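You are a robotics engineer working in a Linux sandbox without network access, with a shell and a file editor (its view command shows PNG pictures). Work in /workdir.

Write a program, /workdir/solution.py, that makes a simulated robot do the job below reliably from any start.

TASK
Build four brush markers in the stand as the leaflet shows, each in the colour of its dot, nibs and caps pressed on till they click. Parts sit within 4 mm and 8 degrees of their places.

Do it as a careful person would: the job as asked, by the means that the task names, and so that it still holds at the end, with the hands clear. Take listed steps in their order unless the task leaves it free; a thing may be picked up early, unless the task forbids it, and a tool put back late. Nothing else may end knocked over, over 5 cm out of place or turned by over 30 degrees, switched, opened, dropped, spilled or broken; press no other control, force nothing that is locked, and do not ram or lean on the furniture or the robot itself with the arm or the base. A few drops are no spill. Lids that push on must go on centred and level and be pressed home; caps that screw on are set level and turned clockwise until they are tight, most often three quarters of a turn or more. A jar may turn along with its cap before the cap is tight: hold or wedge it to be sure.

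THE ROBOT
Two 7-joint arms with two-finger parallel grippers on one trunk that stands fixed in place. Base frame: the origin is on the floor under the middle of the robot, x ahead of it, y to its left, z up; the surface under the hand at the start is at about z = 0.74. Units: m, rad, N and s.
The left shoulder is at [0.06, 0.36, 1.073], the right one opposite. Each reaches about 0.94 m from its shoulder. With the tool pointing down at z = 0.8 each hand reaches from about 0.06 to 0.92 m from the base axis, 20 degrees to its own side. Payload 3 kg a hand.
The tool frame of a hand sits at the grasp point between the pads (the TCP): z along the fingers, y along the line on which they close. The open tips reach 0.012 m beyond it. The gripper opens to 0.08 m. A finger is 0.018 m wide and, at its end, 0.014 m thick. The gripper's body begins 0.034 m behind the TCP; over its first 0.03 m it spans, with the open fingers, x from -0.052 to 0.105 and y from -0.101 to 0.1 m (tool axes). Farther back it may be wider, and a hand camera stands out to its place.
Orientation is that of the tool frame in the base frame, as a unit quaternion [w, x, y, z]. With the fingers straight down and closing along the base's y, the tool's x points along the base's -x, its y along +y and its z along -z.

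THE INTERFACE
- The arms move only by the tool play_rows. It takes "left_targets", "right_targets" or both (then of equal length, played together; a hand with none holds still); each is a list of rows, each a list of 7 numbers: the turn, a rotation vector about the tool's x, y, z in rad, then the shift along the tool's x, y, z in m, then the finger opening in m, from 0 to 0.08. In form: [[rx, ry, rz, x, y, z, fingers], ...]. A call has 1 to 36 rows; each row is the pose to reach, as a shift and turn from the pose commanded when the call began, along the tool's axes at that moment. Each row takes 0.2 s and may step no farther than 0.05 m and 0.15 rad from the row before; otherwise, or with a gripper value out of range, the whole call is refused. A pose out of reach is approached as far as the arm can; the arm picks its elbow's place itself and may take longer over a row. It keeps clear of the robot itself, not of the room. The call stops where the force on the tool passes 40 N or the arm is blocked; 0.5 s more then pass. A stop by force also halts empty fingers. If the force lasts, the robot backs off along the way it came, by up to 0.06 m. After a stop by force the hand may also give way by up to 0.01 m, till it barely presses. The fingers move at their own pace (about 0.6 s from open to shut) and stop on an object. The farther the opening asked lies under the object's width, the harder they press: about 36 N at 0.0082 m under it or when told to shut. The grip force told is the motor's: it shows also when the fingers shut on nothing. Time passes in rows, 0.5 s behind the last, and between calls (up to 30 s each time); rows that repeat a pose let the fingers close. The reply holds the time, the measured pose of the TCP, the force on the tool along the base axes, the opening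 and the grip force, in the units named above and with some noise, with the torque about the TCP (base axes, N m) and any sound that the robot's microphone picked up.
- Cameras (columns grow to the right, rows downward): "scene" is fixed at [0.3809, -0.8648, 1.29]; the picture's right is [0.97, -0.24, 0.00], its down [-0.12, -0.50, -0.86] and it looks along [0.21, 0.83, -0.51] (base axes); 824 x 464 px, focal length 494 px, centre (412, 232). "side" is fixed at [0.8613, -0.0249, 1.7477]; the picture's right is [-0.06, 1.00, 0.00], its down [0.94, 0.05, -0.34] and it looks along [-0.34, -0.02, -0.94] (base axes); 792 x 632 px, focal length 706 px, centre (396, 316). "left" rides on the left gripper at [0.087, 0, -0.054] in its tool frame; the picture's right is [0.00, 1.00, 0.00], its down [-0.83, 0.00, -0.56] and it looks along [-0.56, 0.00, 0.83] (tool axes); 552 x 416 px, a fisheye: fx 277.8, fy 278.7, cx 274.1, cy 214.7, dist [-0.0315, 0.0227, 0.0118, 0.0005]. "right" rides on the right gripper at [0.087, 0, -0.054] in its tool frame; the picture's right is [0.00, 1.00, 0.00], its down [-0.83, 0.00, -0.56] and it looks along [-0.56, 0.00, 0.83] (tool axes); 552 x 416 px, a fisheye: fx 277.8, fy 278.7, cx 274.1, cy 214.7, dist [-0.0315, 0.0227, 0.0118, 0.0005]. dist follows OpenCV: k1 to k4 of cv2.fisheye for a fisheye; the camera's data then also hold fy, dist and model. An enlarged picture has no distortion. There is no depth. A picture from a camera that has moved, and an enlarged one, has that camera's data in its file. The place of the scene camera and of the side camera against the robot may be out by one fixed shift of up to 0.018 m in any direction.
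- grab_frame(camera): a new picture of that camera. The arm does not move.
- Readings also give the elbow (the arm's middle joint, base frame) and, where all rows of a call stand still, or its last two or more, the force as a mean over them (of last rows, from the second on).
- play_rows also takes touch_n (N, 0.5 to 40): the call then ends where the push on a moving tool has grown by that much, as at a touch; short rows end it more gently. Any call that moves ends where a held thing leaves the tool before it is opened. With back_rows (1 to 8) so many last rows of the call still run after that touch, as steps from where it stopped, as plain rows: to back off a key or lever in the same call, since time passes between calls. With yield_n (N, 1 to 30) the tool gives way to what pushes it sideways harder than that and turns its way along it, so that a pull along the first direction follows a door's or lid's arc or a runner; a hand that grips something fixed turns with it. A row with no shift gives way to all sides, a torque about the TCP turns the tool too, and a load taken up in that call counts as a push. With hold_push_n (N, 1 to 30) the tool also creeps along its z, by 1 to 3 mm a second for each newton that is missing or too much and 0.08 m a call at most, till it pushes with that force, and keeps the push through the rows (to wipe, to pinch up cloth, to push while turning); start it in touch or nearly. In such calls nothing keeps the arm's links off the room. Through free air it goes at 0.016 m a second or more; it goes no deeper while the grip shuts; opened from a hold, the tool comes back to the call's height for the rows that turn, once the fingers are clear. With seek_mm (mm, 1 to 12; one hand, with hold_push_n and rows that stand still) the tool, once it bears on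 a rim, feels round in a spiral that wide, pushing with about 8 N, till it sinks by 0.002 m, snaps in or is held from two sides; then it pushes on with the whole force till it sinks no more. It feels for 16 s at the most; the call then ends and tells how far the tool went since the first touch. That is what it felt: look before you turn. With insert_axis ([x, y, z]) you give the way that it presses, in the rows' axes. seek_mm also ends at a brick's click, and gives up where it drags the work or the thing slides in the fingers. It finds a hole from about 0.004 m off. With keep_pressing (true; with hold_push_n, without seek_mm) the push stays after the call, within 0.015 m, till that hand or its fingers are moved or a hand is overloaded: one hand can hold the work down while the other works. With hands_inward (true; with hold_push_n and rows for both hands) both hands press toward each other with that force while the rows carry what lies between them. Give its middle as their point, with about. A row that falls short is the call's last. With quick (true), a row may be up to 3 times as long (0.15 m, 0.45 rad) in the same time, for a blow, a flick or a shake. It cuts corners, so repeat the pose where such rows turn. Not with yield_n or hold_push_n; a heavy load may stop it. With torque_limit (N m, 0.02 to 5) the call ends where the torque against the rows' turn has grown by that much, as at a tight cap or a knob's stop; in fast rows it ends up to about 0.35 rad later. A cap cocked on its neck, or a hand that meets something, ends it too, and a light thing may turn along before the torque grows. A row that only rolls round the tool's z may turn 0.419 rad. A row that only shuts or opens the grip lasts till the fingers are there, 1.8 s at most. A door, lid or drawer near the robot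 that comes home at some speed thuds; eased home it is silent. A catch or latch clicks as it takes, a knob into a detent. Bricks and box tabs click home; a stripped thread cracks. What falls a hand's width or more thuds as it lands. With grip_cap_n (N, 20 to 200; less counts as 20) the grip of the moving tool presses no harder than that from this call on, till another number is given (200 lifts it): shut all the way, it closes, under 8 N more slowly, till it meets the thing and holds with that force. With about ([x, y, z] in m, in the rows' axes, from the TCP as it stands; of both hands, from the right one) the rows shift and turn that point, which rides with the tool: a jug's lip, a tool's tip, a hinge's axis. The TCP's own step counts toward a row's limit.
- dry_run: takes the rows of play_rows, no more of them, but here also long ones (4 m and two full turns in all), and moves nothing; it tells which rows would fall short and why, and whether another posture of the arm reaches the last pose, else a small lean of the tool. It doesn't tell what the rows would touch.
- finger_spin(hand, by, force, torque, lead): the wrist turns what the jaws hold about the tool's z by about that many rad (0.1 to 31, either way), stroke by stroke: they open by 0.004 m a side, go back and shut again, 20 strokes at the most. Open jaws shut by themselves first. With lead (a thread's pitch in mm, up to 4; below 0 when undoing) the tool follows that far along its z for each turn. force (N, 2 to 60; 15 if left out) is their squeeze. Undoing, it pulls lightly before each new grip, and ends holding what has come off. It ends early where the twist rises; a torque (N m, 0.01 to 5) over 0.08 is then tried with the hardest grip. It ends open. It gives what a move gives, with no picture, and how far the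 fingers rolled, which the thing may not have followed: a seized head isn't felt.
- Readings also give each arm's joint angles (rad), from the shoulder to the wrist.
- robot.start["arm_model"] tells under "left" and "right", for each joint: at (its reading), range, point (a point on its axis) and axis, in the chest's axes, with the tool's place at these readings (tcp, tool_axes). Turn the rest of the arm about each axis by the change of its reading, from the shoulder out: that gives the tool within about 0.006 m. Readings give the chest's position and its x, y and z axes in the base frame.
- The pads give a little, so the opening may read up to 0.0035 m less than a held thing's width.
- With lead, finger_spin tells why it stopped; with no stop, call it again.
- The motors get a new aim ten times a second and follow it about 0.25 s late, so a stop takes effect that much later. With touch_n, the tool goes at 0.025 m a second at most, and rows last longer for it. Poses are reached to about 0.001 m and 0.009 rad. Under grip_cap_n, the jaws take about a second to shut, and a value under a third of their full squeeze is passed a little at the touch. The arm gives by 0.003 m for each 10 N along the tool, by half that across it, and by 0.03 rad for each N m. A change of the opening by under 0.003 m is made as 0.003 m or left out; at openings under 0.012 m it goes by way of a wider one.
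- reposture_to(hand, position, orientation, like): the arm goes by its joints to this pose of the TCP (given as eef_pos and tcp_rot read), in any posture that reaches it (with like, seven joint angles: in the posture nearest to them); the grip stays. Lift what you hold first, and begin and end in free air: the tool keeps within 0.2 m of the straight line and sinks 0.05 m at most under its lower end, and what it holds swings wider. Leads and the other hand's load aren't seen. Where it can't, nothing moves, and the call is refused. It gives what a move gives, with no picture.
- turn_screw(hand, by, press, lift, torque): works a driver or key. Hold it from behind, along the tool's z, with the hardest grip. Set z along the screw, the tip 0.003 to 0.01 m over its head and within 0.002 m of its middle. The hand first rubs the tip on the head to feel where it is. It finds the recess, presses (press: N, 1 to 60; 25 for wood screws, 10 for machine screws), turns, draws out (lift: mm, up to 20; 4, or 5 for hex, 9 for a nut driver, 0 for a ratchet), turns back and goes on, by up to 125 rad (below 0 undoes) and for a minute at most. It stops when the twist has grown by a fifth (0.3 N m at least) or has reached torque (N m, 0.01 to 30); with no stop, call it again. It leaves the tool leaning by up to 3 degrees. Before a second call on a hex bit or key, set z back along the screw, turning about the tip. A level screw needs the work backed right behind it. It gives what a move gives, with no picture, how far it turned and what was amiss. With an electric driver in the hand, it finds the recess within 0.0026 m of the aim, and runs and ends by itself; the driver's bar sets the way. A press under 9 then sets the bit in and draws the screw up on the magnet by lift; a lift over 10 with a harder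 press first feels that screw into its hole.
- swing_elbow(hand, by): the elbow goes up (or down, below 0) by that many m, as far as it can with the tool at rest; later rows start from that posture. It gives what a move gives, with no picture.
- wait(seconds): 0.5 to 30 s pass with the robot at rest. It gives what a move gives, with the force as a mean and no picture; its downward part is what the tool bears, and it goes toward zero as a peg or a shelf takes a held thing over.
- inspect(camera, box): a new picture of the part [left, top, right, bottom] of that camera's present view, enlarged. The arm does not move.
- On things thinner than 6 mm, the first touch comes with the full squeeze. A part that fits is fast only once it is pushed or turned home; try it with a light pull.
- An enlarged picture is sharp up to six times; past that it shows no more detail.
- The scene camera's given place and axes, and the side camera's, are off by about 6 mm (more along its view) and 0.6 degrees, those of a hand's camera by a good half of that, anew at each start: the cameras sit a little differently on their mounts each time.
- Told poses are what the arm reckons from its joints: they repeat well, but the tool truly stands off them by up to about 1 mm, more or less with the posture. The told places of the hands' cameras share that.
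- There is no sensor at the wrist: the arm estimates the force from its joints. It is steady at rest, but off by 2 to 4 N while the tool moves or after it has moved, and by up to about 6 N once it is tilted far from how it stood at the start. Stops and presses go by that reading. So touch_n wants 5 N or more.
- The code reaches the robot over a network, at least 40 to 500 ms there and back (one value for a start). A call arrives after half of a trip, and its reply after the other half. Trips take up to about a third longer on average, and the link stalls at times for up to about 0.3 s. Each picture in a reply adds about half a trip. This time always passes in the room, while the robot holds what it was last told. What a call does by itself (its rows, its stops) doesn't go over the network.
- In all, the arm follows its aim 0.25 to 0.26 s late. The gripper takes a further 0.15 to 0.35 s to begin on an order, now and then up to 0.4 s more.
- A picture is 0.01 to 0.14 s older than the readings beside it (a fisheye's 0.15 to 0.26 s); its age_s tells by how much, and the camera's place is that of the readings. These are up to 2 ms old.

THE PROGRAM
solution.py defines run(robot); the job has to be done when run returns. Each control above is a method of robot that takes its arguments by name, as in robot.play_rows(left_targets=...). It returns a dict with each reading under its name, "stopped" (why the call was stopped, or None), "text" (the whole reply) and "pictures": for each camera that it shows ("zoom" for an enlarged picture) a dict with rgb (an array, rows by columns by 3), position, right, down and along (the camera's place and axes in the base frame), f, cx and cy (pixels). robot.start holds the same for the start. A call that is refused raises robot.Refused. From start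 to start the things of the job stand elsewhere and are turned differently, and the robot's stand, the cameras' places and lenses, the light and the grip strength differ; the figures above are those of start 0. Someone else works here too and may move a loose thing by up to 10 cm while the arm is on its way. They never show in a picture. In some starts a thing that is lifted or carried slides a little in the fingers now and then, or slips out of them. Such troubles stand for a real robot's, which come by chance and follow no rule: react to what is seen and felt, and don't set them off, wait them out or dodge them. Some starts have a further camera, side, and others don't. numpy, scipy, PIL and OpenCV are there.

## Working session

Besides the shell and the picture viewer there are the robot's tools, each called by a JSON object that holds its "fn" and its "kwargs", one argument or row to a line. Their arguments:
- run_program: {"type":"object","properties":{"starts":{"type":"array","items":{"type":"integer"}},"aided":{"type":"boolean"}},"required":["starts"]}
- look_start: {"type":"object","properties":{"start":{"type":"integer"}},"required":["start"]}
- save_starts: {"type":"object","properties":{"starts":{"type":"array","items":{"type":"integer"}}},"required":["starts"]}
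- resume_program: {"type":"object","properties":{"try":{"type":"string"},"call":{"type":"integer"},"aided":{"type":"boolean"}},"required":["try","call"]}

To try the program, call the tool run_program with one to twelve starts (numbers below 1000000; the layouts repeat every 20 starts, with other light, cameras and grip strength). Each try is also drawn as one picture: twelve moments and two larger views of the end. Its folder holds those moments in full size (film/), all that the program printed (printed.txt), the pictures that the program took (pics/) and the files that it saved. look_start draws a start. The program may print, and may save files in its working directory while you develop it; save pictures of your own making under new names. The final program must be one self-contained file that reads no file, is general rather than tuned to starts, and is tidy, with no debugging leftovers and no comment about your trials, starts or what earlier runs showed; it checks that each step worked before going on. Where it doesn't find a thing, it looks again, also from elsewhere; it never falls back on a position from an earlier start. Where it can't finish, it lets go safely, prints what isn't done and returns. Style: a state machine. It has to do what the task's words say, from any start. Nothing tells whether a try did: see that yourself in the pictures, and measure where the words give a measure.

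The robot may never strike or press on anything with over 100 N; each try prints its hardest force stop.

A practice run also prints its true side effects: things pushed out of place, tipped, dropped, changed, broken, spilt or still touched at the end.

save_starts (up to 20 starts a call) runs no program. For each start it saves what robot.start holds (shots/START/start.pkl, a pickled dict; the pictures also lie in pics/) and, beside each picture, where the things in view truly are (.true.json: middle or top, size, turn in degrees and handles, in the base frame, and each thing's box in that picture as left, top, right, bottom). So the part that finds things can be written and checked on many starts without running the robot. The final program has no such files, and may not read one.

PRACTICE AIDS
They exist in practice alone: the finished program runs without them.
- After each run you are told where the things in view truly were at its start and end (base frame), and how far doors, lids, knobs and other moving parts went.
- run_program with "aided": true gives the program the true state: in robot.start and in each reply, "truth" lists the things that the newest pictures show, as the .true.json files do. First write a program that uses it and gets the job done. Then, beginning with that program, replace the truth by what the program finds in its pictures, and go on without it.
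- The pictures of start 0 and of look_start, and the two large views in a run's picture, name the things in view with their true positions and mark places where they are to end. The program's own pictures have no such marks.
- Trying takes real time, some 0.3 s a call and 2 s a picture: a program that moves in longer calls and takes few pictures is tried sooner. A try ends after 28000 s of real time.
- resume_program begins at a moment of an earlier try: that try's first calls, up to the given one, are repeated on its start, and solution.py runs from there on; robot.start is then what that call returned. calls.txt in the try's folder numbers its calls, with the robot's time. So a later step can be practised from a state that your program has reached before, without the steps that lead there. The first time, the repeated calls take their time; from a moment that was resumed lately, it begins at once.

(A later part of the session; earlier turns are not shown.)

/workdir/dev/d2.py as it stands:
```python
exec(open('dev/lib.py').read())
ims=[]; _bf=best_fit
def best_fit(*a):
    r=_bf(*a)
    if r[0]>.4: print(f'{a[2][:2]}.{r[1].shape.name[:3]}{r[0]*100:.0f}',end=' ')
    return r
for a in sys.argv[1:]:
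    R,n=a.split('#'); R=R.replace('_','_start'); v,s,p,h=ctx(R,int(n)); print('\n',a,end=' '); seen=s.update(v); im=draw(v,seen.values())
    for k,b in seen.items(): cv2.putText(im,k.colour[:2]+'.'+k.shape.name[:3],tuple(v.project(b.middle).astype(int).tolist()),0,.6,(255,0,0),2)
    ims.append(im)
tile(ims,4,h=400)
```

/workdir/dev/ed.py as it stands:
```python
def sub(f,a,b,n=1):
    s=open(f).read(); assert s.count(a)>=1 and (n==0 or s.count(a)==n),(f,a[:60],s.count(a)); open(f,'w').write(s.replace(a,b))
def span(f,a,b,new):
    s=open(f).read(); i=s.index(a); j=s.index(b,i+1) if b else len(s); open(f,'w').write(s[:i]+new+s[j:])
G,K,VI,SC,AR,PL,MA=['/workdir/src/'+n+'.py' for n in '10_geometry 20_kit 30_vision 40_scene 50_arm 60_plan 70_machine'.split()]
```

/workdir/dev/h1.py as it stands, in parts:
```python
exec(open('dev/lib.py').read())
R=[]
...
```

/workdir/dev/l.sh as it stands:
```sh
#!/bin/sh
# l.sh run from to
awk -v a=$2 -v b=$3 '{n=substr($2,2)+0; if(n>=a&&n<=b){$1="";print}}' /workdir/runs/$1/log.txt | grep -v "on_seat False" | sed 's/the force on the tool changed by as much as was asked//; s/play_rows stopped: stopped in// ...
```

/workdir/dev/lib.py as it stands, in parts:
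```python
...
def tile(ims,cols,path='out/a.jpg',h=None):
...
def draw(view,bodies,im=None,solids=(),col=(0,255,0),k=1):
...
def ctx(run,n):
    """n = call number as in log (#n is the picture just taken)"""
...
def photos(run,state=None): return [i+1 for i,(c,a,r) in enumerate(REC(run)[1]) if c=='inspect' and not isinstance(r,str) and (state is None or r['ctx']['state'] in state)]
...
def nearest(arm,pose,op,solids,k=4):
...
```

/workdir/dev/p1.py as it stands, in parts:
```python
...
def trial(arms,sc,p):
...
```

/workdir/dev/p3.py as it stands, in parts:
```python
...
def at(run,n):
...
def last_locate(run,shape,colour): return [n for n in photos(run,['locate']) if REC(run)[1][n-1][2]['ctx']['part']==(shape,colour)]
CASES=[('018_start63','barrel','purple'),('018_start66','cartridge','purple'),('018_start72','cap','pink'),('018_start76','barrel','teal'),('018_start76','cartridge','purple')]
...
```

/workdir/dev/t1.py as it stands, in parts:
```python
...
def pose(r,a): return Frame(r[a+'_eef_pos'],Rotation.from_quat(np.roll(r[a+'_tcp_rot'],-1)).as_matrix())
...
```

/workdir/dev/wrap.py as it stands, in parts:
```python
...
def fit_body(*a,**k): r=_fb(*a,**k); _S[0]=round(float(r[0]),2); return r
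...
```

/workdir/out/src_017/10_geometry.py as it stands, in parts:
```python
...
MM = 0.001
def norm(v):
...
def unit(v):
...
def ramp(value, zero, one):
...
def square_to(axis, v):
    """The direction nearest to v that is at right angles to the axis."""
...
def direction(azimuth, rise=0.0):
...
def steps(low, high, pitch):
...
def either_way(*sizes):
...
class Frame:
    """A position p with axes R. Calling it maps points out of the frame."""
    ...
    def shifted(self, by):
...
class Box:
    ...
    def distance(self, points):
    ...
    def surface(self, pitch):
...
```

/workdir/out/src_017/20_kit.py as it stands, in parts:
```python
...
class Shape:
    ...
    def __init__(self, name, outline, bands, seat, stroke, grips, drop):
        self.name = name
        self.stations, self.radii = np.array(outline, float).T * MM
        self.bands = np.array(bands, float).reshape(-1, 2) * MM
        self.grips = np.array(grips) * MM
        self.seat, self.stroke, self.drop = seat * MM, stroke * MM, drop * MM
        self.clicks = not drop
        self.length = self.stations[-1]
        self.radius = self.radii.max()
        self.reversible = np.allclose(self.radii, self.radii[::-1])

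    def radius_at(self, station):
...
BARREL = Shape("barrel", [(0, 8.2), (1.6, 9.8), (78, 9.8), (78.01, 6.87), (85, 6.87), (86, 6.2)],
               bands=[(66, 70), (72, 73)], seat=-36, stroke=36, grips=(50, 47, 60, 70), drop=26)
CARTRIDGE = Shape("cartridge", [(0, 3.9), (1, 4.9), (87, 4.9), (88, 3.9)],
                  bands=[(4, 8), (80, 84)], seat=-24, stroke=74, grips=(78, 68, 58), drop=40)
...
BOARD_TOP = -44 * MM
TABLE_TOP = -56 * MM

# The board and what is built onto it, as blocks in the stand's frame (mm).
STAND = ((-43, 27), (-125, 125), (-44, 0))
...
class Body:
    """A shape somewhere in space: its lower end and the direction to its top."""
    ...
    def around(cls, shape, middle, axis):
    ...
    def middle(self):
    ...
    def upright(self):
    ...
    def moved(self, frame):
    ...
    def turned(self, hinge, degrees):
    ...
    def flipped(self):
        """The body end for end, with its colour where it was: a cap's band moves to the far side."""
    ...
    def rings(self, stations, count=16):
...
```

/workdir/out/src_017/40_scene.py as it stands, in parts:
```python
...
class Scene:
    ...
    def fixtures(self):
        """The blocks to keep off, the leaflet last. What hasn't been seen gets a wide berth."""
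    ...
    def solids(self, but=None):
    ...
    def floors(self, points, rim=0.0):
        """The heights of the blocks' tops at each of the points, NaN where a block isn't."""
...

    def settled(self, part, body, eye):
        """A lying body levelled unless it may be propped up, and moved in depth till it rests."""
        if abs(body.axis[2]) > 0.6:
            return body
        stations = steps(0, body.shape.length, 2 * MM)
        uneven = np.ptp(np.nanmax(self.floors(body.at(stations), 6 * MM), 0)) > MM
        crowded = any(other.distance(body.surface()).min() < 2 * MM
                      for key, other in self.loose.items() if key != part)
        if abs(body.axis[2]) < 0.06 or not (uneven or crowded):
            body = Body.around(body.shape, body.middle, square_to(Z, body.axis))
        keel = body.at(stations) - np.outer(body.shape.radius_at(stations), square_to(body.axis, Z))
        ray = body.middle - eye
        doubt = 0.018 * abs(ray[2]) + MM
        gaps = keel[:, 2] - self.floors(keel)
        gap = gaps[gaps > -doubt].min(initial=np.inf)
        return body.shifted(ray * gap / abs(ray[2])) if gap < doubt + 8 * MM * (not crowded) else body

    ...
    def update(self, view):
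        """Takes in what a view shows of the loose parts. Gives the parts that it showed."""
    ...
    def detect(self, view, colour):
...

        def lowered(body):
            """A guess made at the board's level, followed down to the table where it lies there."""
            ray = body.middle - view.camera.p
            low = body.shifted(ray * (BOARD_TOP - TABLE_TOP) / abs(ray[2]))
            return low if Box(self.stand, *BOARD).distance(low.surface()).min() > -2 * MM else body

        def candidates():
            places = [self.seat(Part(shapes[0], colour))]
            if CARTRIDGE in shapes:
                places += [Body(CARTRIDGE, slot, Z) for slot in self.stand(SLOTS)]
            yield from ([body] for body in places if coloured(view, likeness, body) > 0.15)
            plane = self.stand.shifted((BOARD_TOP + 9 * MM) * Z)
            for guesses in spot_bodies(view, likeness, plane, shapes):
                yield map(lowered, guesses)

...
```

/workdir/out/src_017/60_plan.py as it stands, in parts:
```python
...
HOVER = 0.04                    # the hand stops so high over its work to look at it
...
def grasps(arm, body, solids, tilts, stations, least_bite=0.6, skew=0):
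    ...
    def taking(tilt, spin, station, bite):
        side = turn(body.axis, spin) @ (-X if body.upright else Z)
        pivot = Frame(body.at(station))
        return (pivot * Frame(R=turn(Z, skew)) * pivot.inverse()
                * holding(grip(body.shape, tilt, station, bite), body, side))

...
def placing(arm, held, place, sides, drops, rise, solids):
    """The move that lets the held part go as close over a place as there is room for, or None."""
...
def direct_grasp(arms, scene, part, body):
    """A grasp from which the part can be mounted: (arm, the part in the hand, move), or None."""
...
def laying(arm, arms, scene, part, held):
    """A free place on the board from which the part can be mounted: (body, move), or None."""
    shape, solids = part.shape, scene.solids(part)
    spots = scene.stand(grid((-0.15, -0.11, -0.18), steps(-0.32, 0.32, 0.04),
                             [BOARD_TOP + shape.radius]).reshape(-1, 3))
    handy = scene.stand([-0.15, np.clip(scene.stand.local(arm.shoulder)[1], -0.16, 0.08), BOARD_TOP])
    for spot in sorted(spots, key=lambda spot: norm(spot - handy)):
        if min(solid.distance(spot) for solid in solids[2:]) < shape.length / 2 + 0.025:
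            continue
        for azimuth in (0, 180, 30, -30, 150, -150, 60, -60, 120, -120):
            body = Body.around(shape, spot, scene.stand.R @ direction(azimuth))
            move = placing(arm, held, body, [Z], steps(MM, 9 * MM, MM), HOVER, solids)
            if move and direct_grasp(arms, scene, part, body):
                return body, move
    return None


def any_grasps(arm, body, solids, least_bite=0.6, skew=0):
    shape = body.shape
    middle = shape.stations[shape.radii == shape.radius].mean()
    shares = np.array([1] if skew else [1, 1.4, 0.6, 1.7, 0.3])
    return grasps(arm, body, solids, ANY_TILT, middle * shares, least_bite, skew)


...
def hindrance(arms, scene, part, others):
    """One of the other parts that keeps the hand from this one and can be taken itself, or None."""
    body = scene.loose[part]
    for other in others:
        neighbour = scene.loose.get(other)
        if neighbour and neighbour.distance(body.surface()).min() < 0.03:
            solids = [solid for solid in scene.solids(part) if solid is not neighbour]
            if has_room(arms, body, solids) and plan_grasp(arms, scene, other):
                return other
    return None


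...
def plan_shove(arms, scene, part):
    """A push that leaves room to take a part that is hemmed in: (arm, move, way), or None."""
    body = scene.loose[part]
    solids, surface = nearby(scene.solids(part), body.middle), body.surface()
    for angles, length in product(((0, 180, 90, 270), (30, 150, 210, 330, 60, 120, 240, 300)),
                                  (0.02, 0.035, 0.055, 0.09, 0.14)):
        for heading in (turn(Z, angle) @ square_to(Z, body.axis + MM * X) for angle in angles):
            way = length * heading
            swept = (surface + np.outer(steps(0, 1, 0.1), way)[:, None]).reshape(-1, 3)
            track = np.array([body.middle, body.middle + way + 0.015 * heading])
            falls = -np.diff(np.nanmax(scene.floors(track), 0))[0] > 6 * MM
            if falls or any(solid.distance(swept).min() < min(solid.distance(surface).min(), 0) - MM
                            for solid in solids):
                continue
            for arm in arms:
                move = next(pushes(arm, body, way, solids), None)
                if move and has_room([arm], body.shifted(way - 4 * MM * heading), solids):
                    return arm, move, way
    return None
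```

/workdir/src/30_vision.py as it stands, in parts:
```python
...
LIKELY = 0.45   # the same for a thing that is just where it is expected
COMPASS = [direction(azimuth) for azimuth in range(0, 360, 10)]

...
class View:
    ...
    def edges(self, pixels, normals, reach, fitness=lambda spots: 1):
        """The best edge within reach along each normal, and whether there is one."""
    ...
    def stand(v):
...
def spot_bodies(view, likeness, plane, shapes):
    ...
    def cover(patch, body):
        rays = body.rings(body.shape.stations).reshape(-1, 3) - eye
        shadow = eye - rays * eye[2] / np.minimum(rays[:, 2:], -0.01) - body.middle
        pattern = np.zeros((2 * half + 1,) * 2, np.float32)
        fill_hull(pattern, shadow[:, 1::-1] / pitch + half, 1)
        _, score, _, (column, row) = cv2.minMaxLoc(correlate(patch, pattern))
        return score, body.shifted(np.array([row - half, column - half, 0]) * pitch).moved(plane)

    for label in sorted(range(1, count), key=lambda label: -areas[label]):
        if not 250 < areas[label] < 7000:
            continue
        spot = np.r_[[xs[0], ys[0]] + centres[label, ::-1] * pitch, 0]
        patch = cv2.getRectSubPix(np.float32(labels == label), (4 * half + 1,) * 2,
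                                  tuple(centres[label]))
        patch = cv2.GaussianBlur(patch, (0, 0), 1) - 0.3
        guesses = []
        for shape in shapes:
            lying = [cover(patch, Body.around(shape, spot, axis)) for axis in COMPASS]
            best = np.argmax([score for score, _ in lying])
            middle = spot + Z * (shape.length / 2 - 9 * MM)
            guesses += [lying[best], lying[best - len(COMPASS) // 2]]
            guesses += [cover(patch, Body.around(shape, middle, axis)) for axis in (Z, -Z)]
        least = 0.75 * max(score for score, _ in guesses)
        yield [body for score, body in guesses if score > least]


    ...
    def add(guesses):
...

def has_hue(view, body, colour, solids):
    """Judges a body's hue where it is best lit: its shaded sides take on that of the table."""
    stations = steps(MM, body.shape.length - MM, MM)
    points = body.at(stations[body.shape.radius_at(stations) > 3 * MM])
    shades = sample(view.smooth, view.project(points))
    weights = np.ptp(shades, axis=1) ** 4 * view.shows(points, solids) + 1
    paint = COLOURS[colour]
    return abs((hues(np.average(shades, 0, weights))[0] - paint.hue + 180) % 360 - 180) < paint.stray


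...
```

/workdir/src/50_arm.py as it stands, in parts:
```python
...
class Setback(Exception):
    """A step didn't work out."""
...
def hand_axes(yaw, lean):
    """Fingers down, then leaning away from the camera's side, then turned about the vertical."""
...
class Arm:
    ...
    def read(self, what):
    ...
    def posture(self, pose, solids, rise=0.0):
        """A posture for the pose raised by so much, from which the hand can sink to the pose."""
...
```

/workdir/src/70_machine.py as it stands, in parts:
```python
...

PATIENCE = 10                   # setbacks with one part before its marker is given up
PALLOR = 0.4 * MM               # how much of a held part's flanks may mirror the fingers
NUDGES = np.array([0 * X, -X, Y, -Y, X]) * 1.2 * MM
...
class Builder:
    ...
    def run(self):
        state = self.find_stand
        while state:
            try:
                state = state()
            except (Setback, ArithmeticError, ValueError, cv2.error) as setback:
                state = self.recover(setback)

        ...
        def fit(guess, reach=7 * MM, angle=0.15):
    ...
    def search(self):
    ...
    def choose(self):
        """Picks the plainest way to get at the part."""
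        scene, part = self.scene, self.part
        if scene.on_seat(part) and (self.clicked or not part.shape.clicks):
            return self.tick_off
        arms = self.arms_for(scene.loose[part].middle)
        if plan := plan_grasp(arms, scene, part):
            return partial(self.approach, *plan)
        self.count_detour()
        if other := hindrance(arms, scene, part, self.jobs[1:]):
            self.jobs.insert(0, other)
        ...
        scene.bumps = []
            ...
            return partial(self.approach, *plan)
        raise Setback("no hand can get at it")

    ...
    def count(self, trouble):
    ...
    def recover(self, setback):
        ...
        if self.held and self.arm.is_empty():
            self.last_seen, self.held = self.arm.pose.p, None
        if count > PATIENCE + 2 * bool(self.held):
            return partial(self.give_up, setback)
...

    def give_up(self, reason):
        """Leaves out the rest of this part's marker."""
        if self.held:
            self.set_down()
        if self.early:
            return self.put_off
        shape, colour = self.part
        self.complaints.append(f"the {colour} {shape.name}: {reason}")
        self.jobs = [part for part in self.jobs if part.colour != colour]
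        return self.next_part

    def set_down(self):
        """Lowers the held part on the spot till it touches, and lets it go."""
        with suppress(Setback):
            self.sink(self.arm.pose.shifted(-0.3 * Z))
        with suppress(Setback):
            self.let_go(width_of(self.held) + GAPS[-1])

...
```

View /workdir/out/a.jpg

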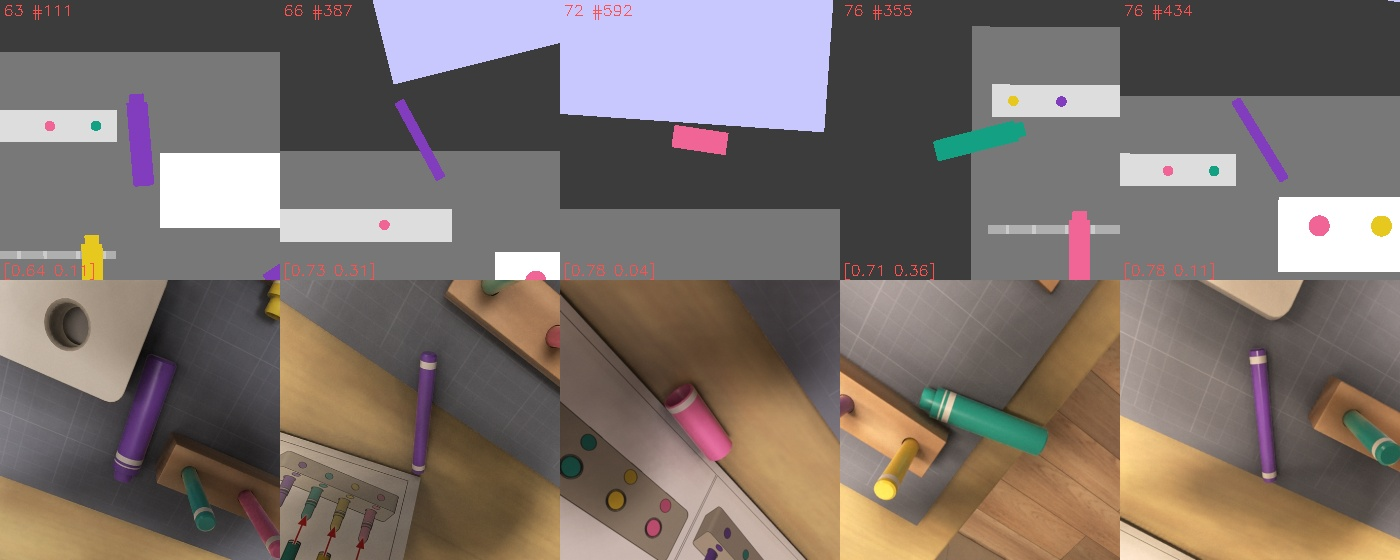

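```bash
cd /workdir && python3 - <<'E'
exec(open('dev/ed.py').read())
# laying
span(PL,"    for spot in sorted(spots, key","def any_grasps",'''    for spot in sorted(spots, key=lambda spot: norm(spot - handy)
                       + (room(spot) < shape.length / 2 + 0.025)):
        for azimuth in (0, 180, 30, -30, 150, -150, 60, -60, 120, -120):
            body = Body.around(shape, spot, scene.stand.R @ direction(azimuth))
            if room(body.surface()) < 0.012:
                continue
            move = placing(arm, held, body, [Z], steps(MM, 11 * MM, MM), HOVER, solids)
            if move and direct_grasp(arms, scene, part, body):
                return body, move
    return None


''')
sub(PL,'''    """A free place on the board from which the part can be mounted: (body, move), or None."""
''','''    """A free place on the board from which the part can be mounted: (body, move), or None."""
    def room(points):
        return min(np.min(solid.distance(points)) for solid in solids[2:])

''')
sub(PL,"neighbour.distance(body.surface()).min() < 0.03:","neighbour.distance(body.surface()).min() < 0.03 + 0.08 * neighbour.upright:")
# guesses on other levels
span(SC,"        def lowered(body):","        def candidates():",'''        def levelled(body):
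            """A guess made on the board, followed along the line of sight to each top that it meets."""
            ray = body.middle - view.camera.p
            for top in TOPS:
                other = body.shifted(ray * (top - BOARD_TOP) / ray[2])
                if abs(self.floor(other.middle, 2 * MM) - self.stand.p[2] - top) < 5 * MM:
                    yield other

''')
sub(SC,"yield map(lowered, guesses)","yield [body for guess in guesses for body in list(levelled(guess)) or [guess]]")
sub(K,"TABLE_TOP = -56 * MM\n","TABLE_TOP = -56 * MM\nTOPS = (0, -18 * MM, BOARD_TOP, TABLE_TOP)      # of the stand, the holder, the board and the table\n")
sub(SC,'''    def settled(self''','''    def floor(self, point, rim=0.0):
        return np.nanmax(self.floors(point[None], rim))

    def fallen(self, body):
        """The body as it would be had it fallen straight down."""
        return body.shifted(min(self.floor(body.middle) - body.surface()[:, 2].min(), 0) * Z)

    def settled(self''')
sub(PL,'''            track = np.array([body.middle, body.middle + way + 0.015 * heading])
            falls = -np.diff(np.nanmax(scene.floors(track), 0))[0] > 6 * MM
''','''            beyond = body.middle + way + 0.015 * heading
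            falls = scene.floor(body.middle) - scene.floor(beyond) > 6 * MM
''')
sub(MA,'''            self.last_seen, self.held = self.arm.pose.p, None
''','''            self.scene.loose[self.part] = self.scene.fallen(self.held.moved(self.arm.pose))
            self.held = None
''')
sub(MA,"(Setback, ArithmeticError, ValueError, cv2.error)","(Setback, ArithmeticError, LookupError, ValueError, cv2.error)")
# postponing
span(MA,"    def give_up(self","    def set_down(self",'''    def give_up(self, reason):
        """Lets other markers go ahead, which may clear the way. With none left, leaves this one out."""
        if self.held:
            self.set_down()
        if self.early:
            return self.put_off
        part = self.part
        ahead = [other for other in dict.fromkeys(self.jobs) if other.colour != part.colour][:3]
        if ahead and self.count("delay") <= DELAYS:
            self.jobs = ahead + [other for other in self.jobs if other not in ahead]
            del self.troubles["setback", part, False], self.troubles["detour", part, False]
        else:
            self.complaints.append(f"the {part.colour} {part.shape.name}: {reason}")
            self.jobs = [other for other in self.jobs if other.colour != part.colour]
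        return self.next_part

''')
sub(MA,"PATIENCE = 10                   # setbacks with one part before its marker is given up\n","PATIENCE = 10                   # setbacks with one part before it is left\nDELAYS = 4                      # how often it is come back to\n")
sub(MA,'''        raise Setback("no hand can get at it")''','''        if self.count("block") % 3:
            raise Setback("no hand can get at it")
        return self.give_up("no hand can get at it")''')
E
cat > dev/p4.py <<'E'
src=open('dev/p3.py').read().rsplit("if __name__",1)[0]; exec(src)
for run,sh,c in CASES:
    L=last_locate(run,sh,c)
    for n in (L[2],L[-1]):
        b,p=at(run,n); print(run,n,trial(b.arms,b.scene,p),end=' -> ')
        for k in list(b.scene.loose):
            if k.shape in (BARREL,CARTRIDGE) and k.colour!=c: del b.scene.loose[k]; b.scene.mounted.add(k)
        print(trial(b.arms,b.scene,p),flush=True)
for run,ns in (('018_start68',photos('018_start68',['search'])[1:5]),('018_start65',photos('018_start65',['search'])[1:5])):
    for n in ns:
        v,s,p,h=ctx(run,n); r=s.update(v).get(p); print(run,n,p.shape.name,r and r.middle)
E
timeout 560 python3 dev/p4.py
```

```text
018_start63 95 FAIL(24s) -> SQ40(3s)
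018_start63 111 FAIL(25s) -> SQ40(4s)
018_start66 250 l-6* -> l
018_start66 387 l-20 -> l-12
018_start72 576 FAIL(18s) -> FAIL(18s)
018_start72 592 FAIL(17s) -> FAIL(18s)
018_start76 191 l* -> l*
018_start76 355 l* -> l*
018_start76 418 FAIL(23s) -> l*
018_start76 434 FAIL(22s) -> l*
018_start68 227 cartridge None
018_start68 229 cartridge None
018_start68 231 cartridge None
018_start68 233 cartridge None
018_start65 261 cartridge None
018_start65 263 cartridge None
018_start65 265 cartridge None
018_start65 267 cartridge None
```

```bash
cd /workdir && sed -i 's/for other in dict.fromkeys(self.jobs) if/for other in self.jobs if/' src/70_machine.py && cat > dev/d5.py <<'E'
exec(open('dev/lib.py').read())
_bf=best_fit; LOG=[]
def best_fit(v,g,c,s):
    r=_bf(v,g,c,s); LOG.append((c,g,r)); return r
ims=[]
for a in sys.argv[1:]:
    run,n=a.split('#'); run=run.replace('_','_start'); v,s,p,h=ctx(run,int(n)); LOG.clear(); r=s.update(v).get(p); im=draw(v,[])
    for c,g,(sup,b) in LOG:
        if c==p.colour and g:
            draw(v,g,im,col=(255,0,0)); draw(v,[b],im); print(a,len(g),b.shape.name,round(sup,2),b.middle.round(3),b.axis.round(2),r is not None)
    ims.append(cv2.resize(im,(460,460)))
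tile(ims,3)
E
python3 dev/d5.py 018_68#227 018_68#229 018_65#261
```

```text
018_68#229 7 cartridge 0.5 [0.826 0.302 0.75 ] [-0.86  0.02  0.5 ] False
```

View /workdir/out/a.jpg

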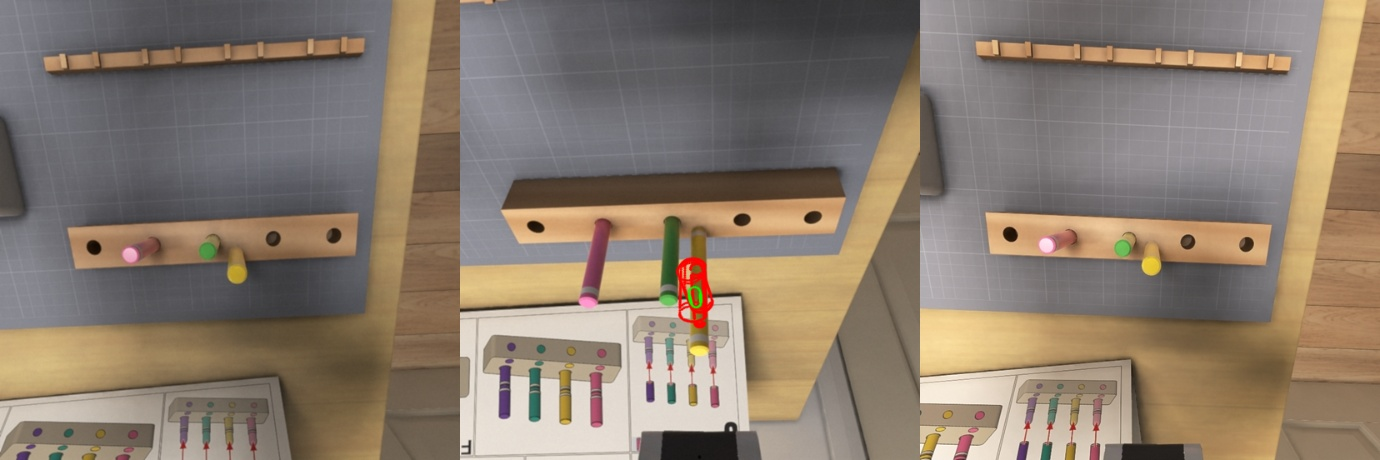

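```bash
cd /workdir && python3 - <<'E'
exec(open('dev/ed.py').read())
sub(VI,'''    for label in sorted(range(1, count)''','''    def standing(label):
        """The long parts, upright, with their lower end where the patch comes nearest to the eye."""
        rays = np.argwhere(labels == label) * pitch + [xs[0], ys[0]] - eye[:2]
        ray = np.r_[rays[norm(rays).argmin()], -eye[2]]
        toe = eye + ray * (1 + PATCH_HEIGHT / eye[2])
        return [Body(shape, toe + shape.radius * square_to(Z, ray), Z).moved(plane)
                for shape in shapes if not shape.clicks]

    for label in sorted(range(1, count)''')
sub(VI,"Z * (shape.length / 2 - 9 * MM)","Z * (shape.length / 2 - PATCH_HEIGHT)")
sub(VI,"yield [body for score, body in guesses if score > least]","yield [body for score, body in guesses if score > least] + standing(label)")
sub(VI,"COMPASS =","PATCH_HEIGHT = 9 * MM\nCOMPASS =")
sub(SC,"(BOARD_TOP + 9 * MM)","(BOARD_TOP + PATCH_HEIGHT)")
sub(SC,'''            ray = body.middle - view.camera.p
            for top''','''            ray = body.middle - abs(body.axis[2]) * body.shape.length / 2 * Z - view.camera.p
            for top''')
E
python3 dev/d5.py 018_68#229 018_65#263; cat > dev/p5.py <<'E'
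src=open('dev/p3.py').read().rsplit("if __name__",1)[0]; exec(src)
b,p=at('018_start72',592); sc=b.scene; body=sc.loose[p]; so=sc.solids(p); print(body.middle,body.axis,sc.fixtures()[-1].distance(body.surface()).min(),len(sc.fixtures()))
for lean in (0,12,22,36):
    R=hand_axes(np.degrees(np.arctan2(body.axis[1],body.axis[0]))%180-90,-lean)
    for R in (R,hand_axes(np.degrees(np.arctan2(body.axis[1],body.axis[0]))%180-90,lean)):
        pose=Frame(body.middle+.005*Z,R); print(lean,R[:,2].round(1),nearest(b.arms[0],pose,.06,so,3),[a.posture(pose,so,HOVER) is not None for a in b.arms])
print([sum(1 for _ in any_grasps(a,body,so,.6,90)) for a in b.arms])
E
python3 dev/p5.py
```

```text
018_68#229 8 cartridge 0.5 [0.826 0.302 0.75 ] [-0.86  0.02  0.5 ] False
018_65#263 9 cartridge 0.5 [0.827 0.413 0.75 ] [-0.87 -0.02  0.5 ] False
018_65#263 3 nib 0.77 [0.899 0.42  0.755] [-0.86 -0.04  0.5 ] False
[0.7835 0.0366 0.75  ] [0.1467 0.9892 0.    ] 0.0013347630790268156 34
0 [ 0. -0. -1.] [(-8.1, 9, '33'), (-1.1, 1, '33'), (3.5, 0, '0')] [False, False]
0 [ 0. -0. -1.] [(-8.1, 9, '33'), (-1.1, 1, '33'), (3.5, 0, '0')] [False, False]
12 [-0.2  0.  -1. ] [(-21.9, 9, '33'), (-2.6, 8, '33'), (-1.7, 7, '33')] [False, False]
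12 [ 0.2 -0.  -1. ] [(-2.0, 1, '33'), (1.9, 0, '0'), (1.9, 1, '0')] [False, True]
22 [-0.4  0.1 -0.9] [(-32.1, 9, '33'), (-17.1, 11, '33'), (-12.1, 8, '33')] [False, False]
22 [ 0.4 -0.1 -0.9] [(-2.3, 1, '33'), (1.0, 0, '0'), (1.0, 1, '0')] [False, False]
36 [-0.6  0.1 -0.8] [(-52.6, 11, '33'), (-47.8, 9, '33'), (-30.8, 8, '33')] [False, False]
36 [ 0.6 -0.1 -0.8] [(-16.7, 6, '1'), (-4.7, 6, '0'), (-1.9, 1, '33')] [False, False]
[0, 0]
```

```bash
cd /workdir && python3 - <<'E'
exec(open('dev/ed.py').read())
span(VI,"    def standing(label)","    for label in sorted(range",'''    def standing(label, shape):
        """The shape upright, with its top where the patch is farthest from the eye."""
        rays = np.argwhere(labels == label) * pitch + [xs[0], ys[0]] - eye[:2]
        ray = np.r_[rays[norm(rays).argmax()], -eye[2]]
        rim = eye + ray * (1 - (shape.length - PATCH_HEIGHT) / eye[2])
        return Body(shape, rim - shape.radii[-1] * square_to(Z, ray) - shape.length * Z, Z).moved(plane)

''')
sub(VI,"        yield [body for score, body in guesses if score > least] + standing(label)","        yield ([body for score, body in guesses if score > least]\n               + [standing(label, shape) for shape in (BARREL, CARTRIDGE) if shape in shapes])")
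sub(SC,"body.middle - abs(body.axis[2]) * body.shape.length / 2 * Z","body.middle + abs(body.axis[2]) * body.shape.length / 2 * Z")
sub(PL,"pivot = Frame(body.at(station))","pivot = Frame(body.at(stations[0]))")
sub(PL,"[1] if skew else","[1, 1.16, 0.84] if skew else")
E
python3 dev/d5.py 018_68#229 018_65#263 018_68#231 018_68#233; python3 dev/p5.py | tail -1
```

```text
018_68#229 9 cartridge 0.46 [0.735 0.307 0.796] [ 0. -0.  1.] True
018_68#229 3 cartridge 0.71 [0.714 0.308 0.822] [-0. -0.  1.] True
018_65#263 9 cartridge 0.55 [0.731 0.411 0.797] [0. 0. 1.] True
018_65#263 1 cartridge 0.13 [0.835 0.249 0.785] [-0. -0.  1.] True
018_65#263 6 cartridge 0.75 [0.71  0.41  0.824] [ 0.02 -0.    1.  ] True
018_68#233 3 cartridge 0.35 [0.759 0.312 0.796] [0. 0. 1.] False
[0, 3]
```

```bash
cd /workdir && python3 - <<'E'
exec(open('dev/ed.py').read())
sub(SC,'''                if abs(self.floor(other.middle, 2 * MM) - self.stand.p[2] - top) < 5 * MM:
''','''                low, high = (self.floor(other.middle, rim) for rim in (-0.01, 0.01))
                if low - 5 * MM < self.stand.p[2] + top < high + MM:
''')
sub(SC,"for body in list(levelled(guess)) or [guess]]","for body in levelled(guess)]")
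E
python3 dev/d5.py 018_68#229 018_65#263
python3 - <<'E'
import glob,re
for f in sorted(glob.glob('runs/01[5678]_*/log.txt')):
    g=None
    for l in open(f):
        m=re.search(r'(got|held [\d.]+) tilt ([-\d.]+) st ([-\d.]+) bite ([-\d.]+)',l)
        if m:
            v=[float(x) for x in m.groups()[1:]]
            if m[1]!='got' and (abs(v[0]-g[0])>4 or abs(v[1]-g[1])>2.5): print(f[5:16],l.split()[1],g,m[0],l.split('truth')[-1].strip())
            g=v
E
timeout 560 python3 dev/d1.py '01[67]' locate | cut -c1-200 | tail -20
```

```text
018_68#229 12 cartridge 0.46 [0.735 0.307 0.796] [ 0. -0.  1.] True
018_68#229 3 cartridge 0.71 [0.714 0.308 0.822] [-0. -0.  1.] True
018_65#263 13 cartridge 0.55 [0.731 0.411 0.797] [0. 0. 1.] True
018_65#263 1 cartridge 0.13 [0.835 0.249 0.785] [-0. -0.  1.] True
018_65#263 6 cartridge 0.75 [0.71  0.41  0.824] [ 0.02 -0.    1.  ] True
015_start24 #154 [50.0, 78.0, 12.0] held 0.89 tilt 51.6 st 101.2 bite 9.8 [-1.4, -1.3, 0.7] 0deg
015_start24 #399 [49.4, 29.7, 10.2] held 0.98 tilt -131.4 st 26.5 bite 8.4 [1.0, -0.5, 0.4] 0deg
017_start59 #171 [50.0, 50.0, 12.0] held 0.9 tilt 43.6 st 50.0 bite 9.7 [0.4, -1.0, -0.0] -1deg
017_start69 #484 [50.0, 36.5, 7.7] held 0.77 tilt -131.7 st 19.6 bite 5.8 [3.5, -0.8, 3.7] 177deg
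018_start63 #222 [64.0, 68.0, 3.5] held 0.86 tilt 55.8 st 69.9 bite 2.8 [-0.1, 0.2, 0.1] 0deg
016_start23 n34 1.04 
016_start25 n32 1.02 
016_start28 n38 1.13 
016_start32 n28 0.82 
016_start44 n29 0.76 
016_start54 n28 1.60 
017_start47 n34 1.56 
017_start53 n27 1.57 
017_start55 n25 1.59 #334 pi.nib 4
017_start59 n32 1.32 
017_start60 n32 1.64 #278 te.nib 14; #293 te.nib 12
017_start61 n29 1.09 
017_start62 n27 0.95 
017_start69 n29 2.24 #413 miss te.cap(conf)
017_start70 n31 1.09 
017_start71 n23 1.75 #238 te.nib 4/workdir/src/40_scene.py:65: RuntimeWarning: All-NaN slice encountered
  return np.nanmax(self.floors(point[None], rim))
```

```bash
cd /workdir && sed -i 's/return np.nanmax(self.floors(point\[None\], rim))/return np.nanmax(self.floors(point[None], rim), initial=0)/' src/40_scene.py; sh dev/l.sh 017_start60 274 300 | tr '|' '\n' | grep -E "saw|confirm|HIND|REC|SQ|SHO"; python3 dev/d2.py 017_60#276 017_60#278 017_60#293 017_69#413 | cut -c1-200
```

```text
 #276 r saw te.cap96 te.nib95 vs truth [0.4, -0.3, -0.9] 0deg
 #276 HINDRANCE teal cap
 #278 r saw te.cap94 te.nib94 vs truth [-0.2, -1.3, 0.0] 1deg
 #282 confirm True te.cap93 vs truth [1.3, -0.7, 0.0] 1deg
 #293 r saw te.nib95 vs truth [0.1, -1.4, -0.9] 0deg
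 #297 confirm True te.nib95 vs truth [0.0, -0.6, -0.9] 0deg

 017_60#276 te.cap96 te.nib95 
 017_60#278 te.cap94 te.nib97 
 017_60#293 te.nib98 
 017_69#413 te.cap48 
```

View /workdir/out/a.jpg

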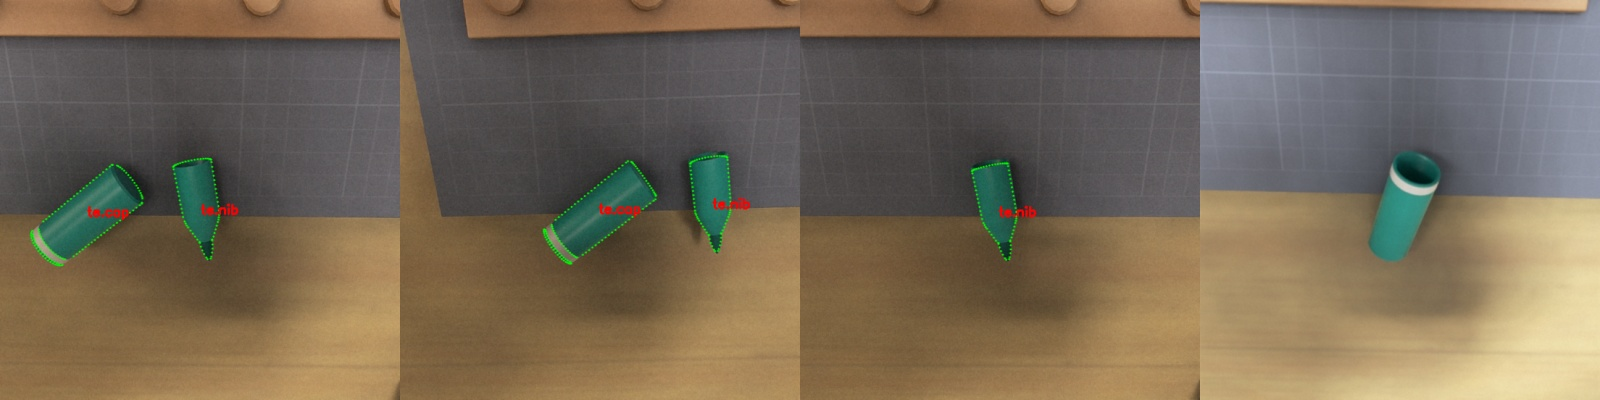

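```bash
cd /workdir && python3 - <<'E'
exec(open('dev/ed.py').read())
span(VI,"def best_fit(","def has_hue",'''def unsteadiness(body, solids):
    """From 0 to 1, how plainly a tipped body lacks a prop on one side of its centre of mass."""
    if body.upright or abs(body.axis[2]) < 0.1:
        return 0
    shape = body.shape
    halves = [body.rings(steps(*span, 3 * MM)).reshape(-1, 3)
              for span in ((0, shape.balance), (shape.balance, shape.length))]
    gaps = [min(solid.distance(half).min() for solid in solids) for half in halves]
    return ramp(np.ptp(gaps), MM, 6 * MM)


def best_fit(view, guesses, colour, solids):
    """The best fit from these guesses. A body looks much alike tipped toward the eye and away."""
    def add(guesses):
        for support, body in [fit_body(view, guess, colour, solids) for guess in guesses]:
            fits.append((support - 0.12 * unsteadiness(body, solids), body))
        fits.sort(key=lambda fit: 0.04 * abs(fit[1].axis[2]) * (not fit[1].upright) - fit[0])

    fits = []
    add(guesses)
    if fits and fits[0][0] > 0.3 and not fits[0][1].upright:
        add(body.turned(unit(np.cross(body.axis, view.camera.p - body.middle)), angle)
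            for _, body in fits[:2] for angle in (30, -30))
        body = fits[0][1]
        add([body.flipped(), *(body.shifted(shift * MM * body.axis) for shift in either_way(3))])
    return fits[0] if fits else (0, None)


''')
sub(K,'''        self.reversible =''','''        along = steps(0, self.length, MM)
        self.balance = np.average(along, weights=self.radius_at(along) ** 2)
        self.reversible =''')
sub(SC,'''                    yield other

''','''                    yield other
            step = self.floor(body.at(body.shape.length)) - self.floor(body.foot)
            if abs(step) > 3 * MM:
                yield Body.around(body.shape, body.middle, 0.45 * body.shape.length * body.axis + step * Z)

''')
sub(SC,'"""A guess made on the board, followed along the line of sight to each top that it meets."""','"""A guess made on the board, moved in depth to each top there, and tipped over edges."""')
E
(timeout 570 python3 dev/d1.py '01[456]' locate > out/d1a.txt 2>&1 &); timeout 570 python3 dev/d1.py '017' locate | cut -c1-200 | tail -20; sleep 60; cut -c1-200 out/d1a.txt
```

```text
017_start47 n34 1.56 
017_start53 n27 1.57 
017_start55 n25 1.46 
017_start59 n32 1.32 
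017_start60 n33 1.71 #70 pi.nib 5; #278 te.nib 14; #293 te.nib 12
017_start61 n29 1.09 
017_start62 n27 0.95 
017_start69 n30 2.28 
017_start70 n31 1.09 
017_start71 n23 1.75 #238 te.nib 4
```

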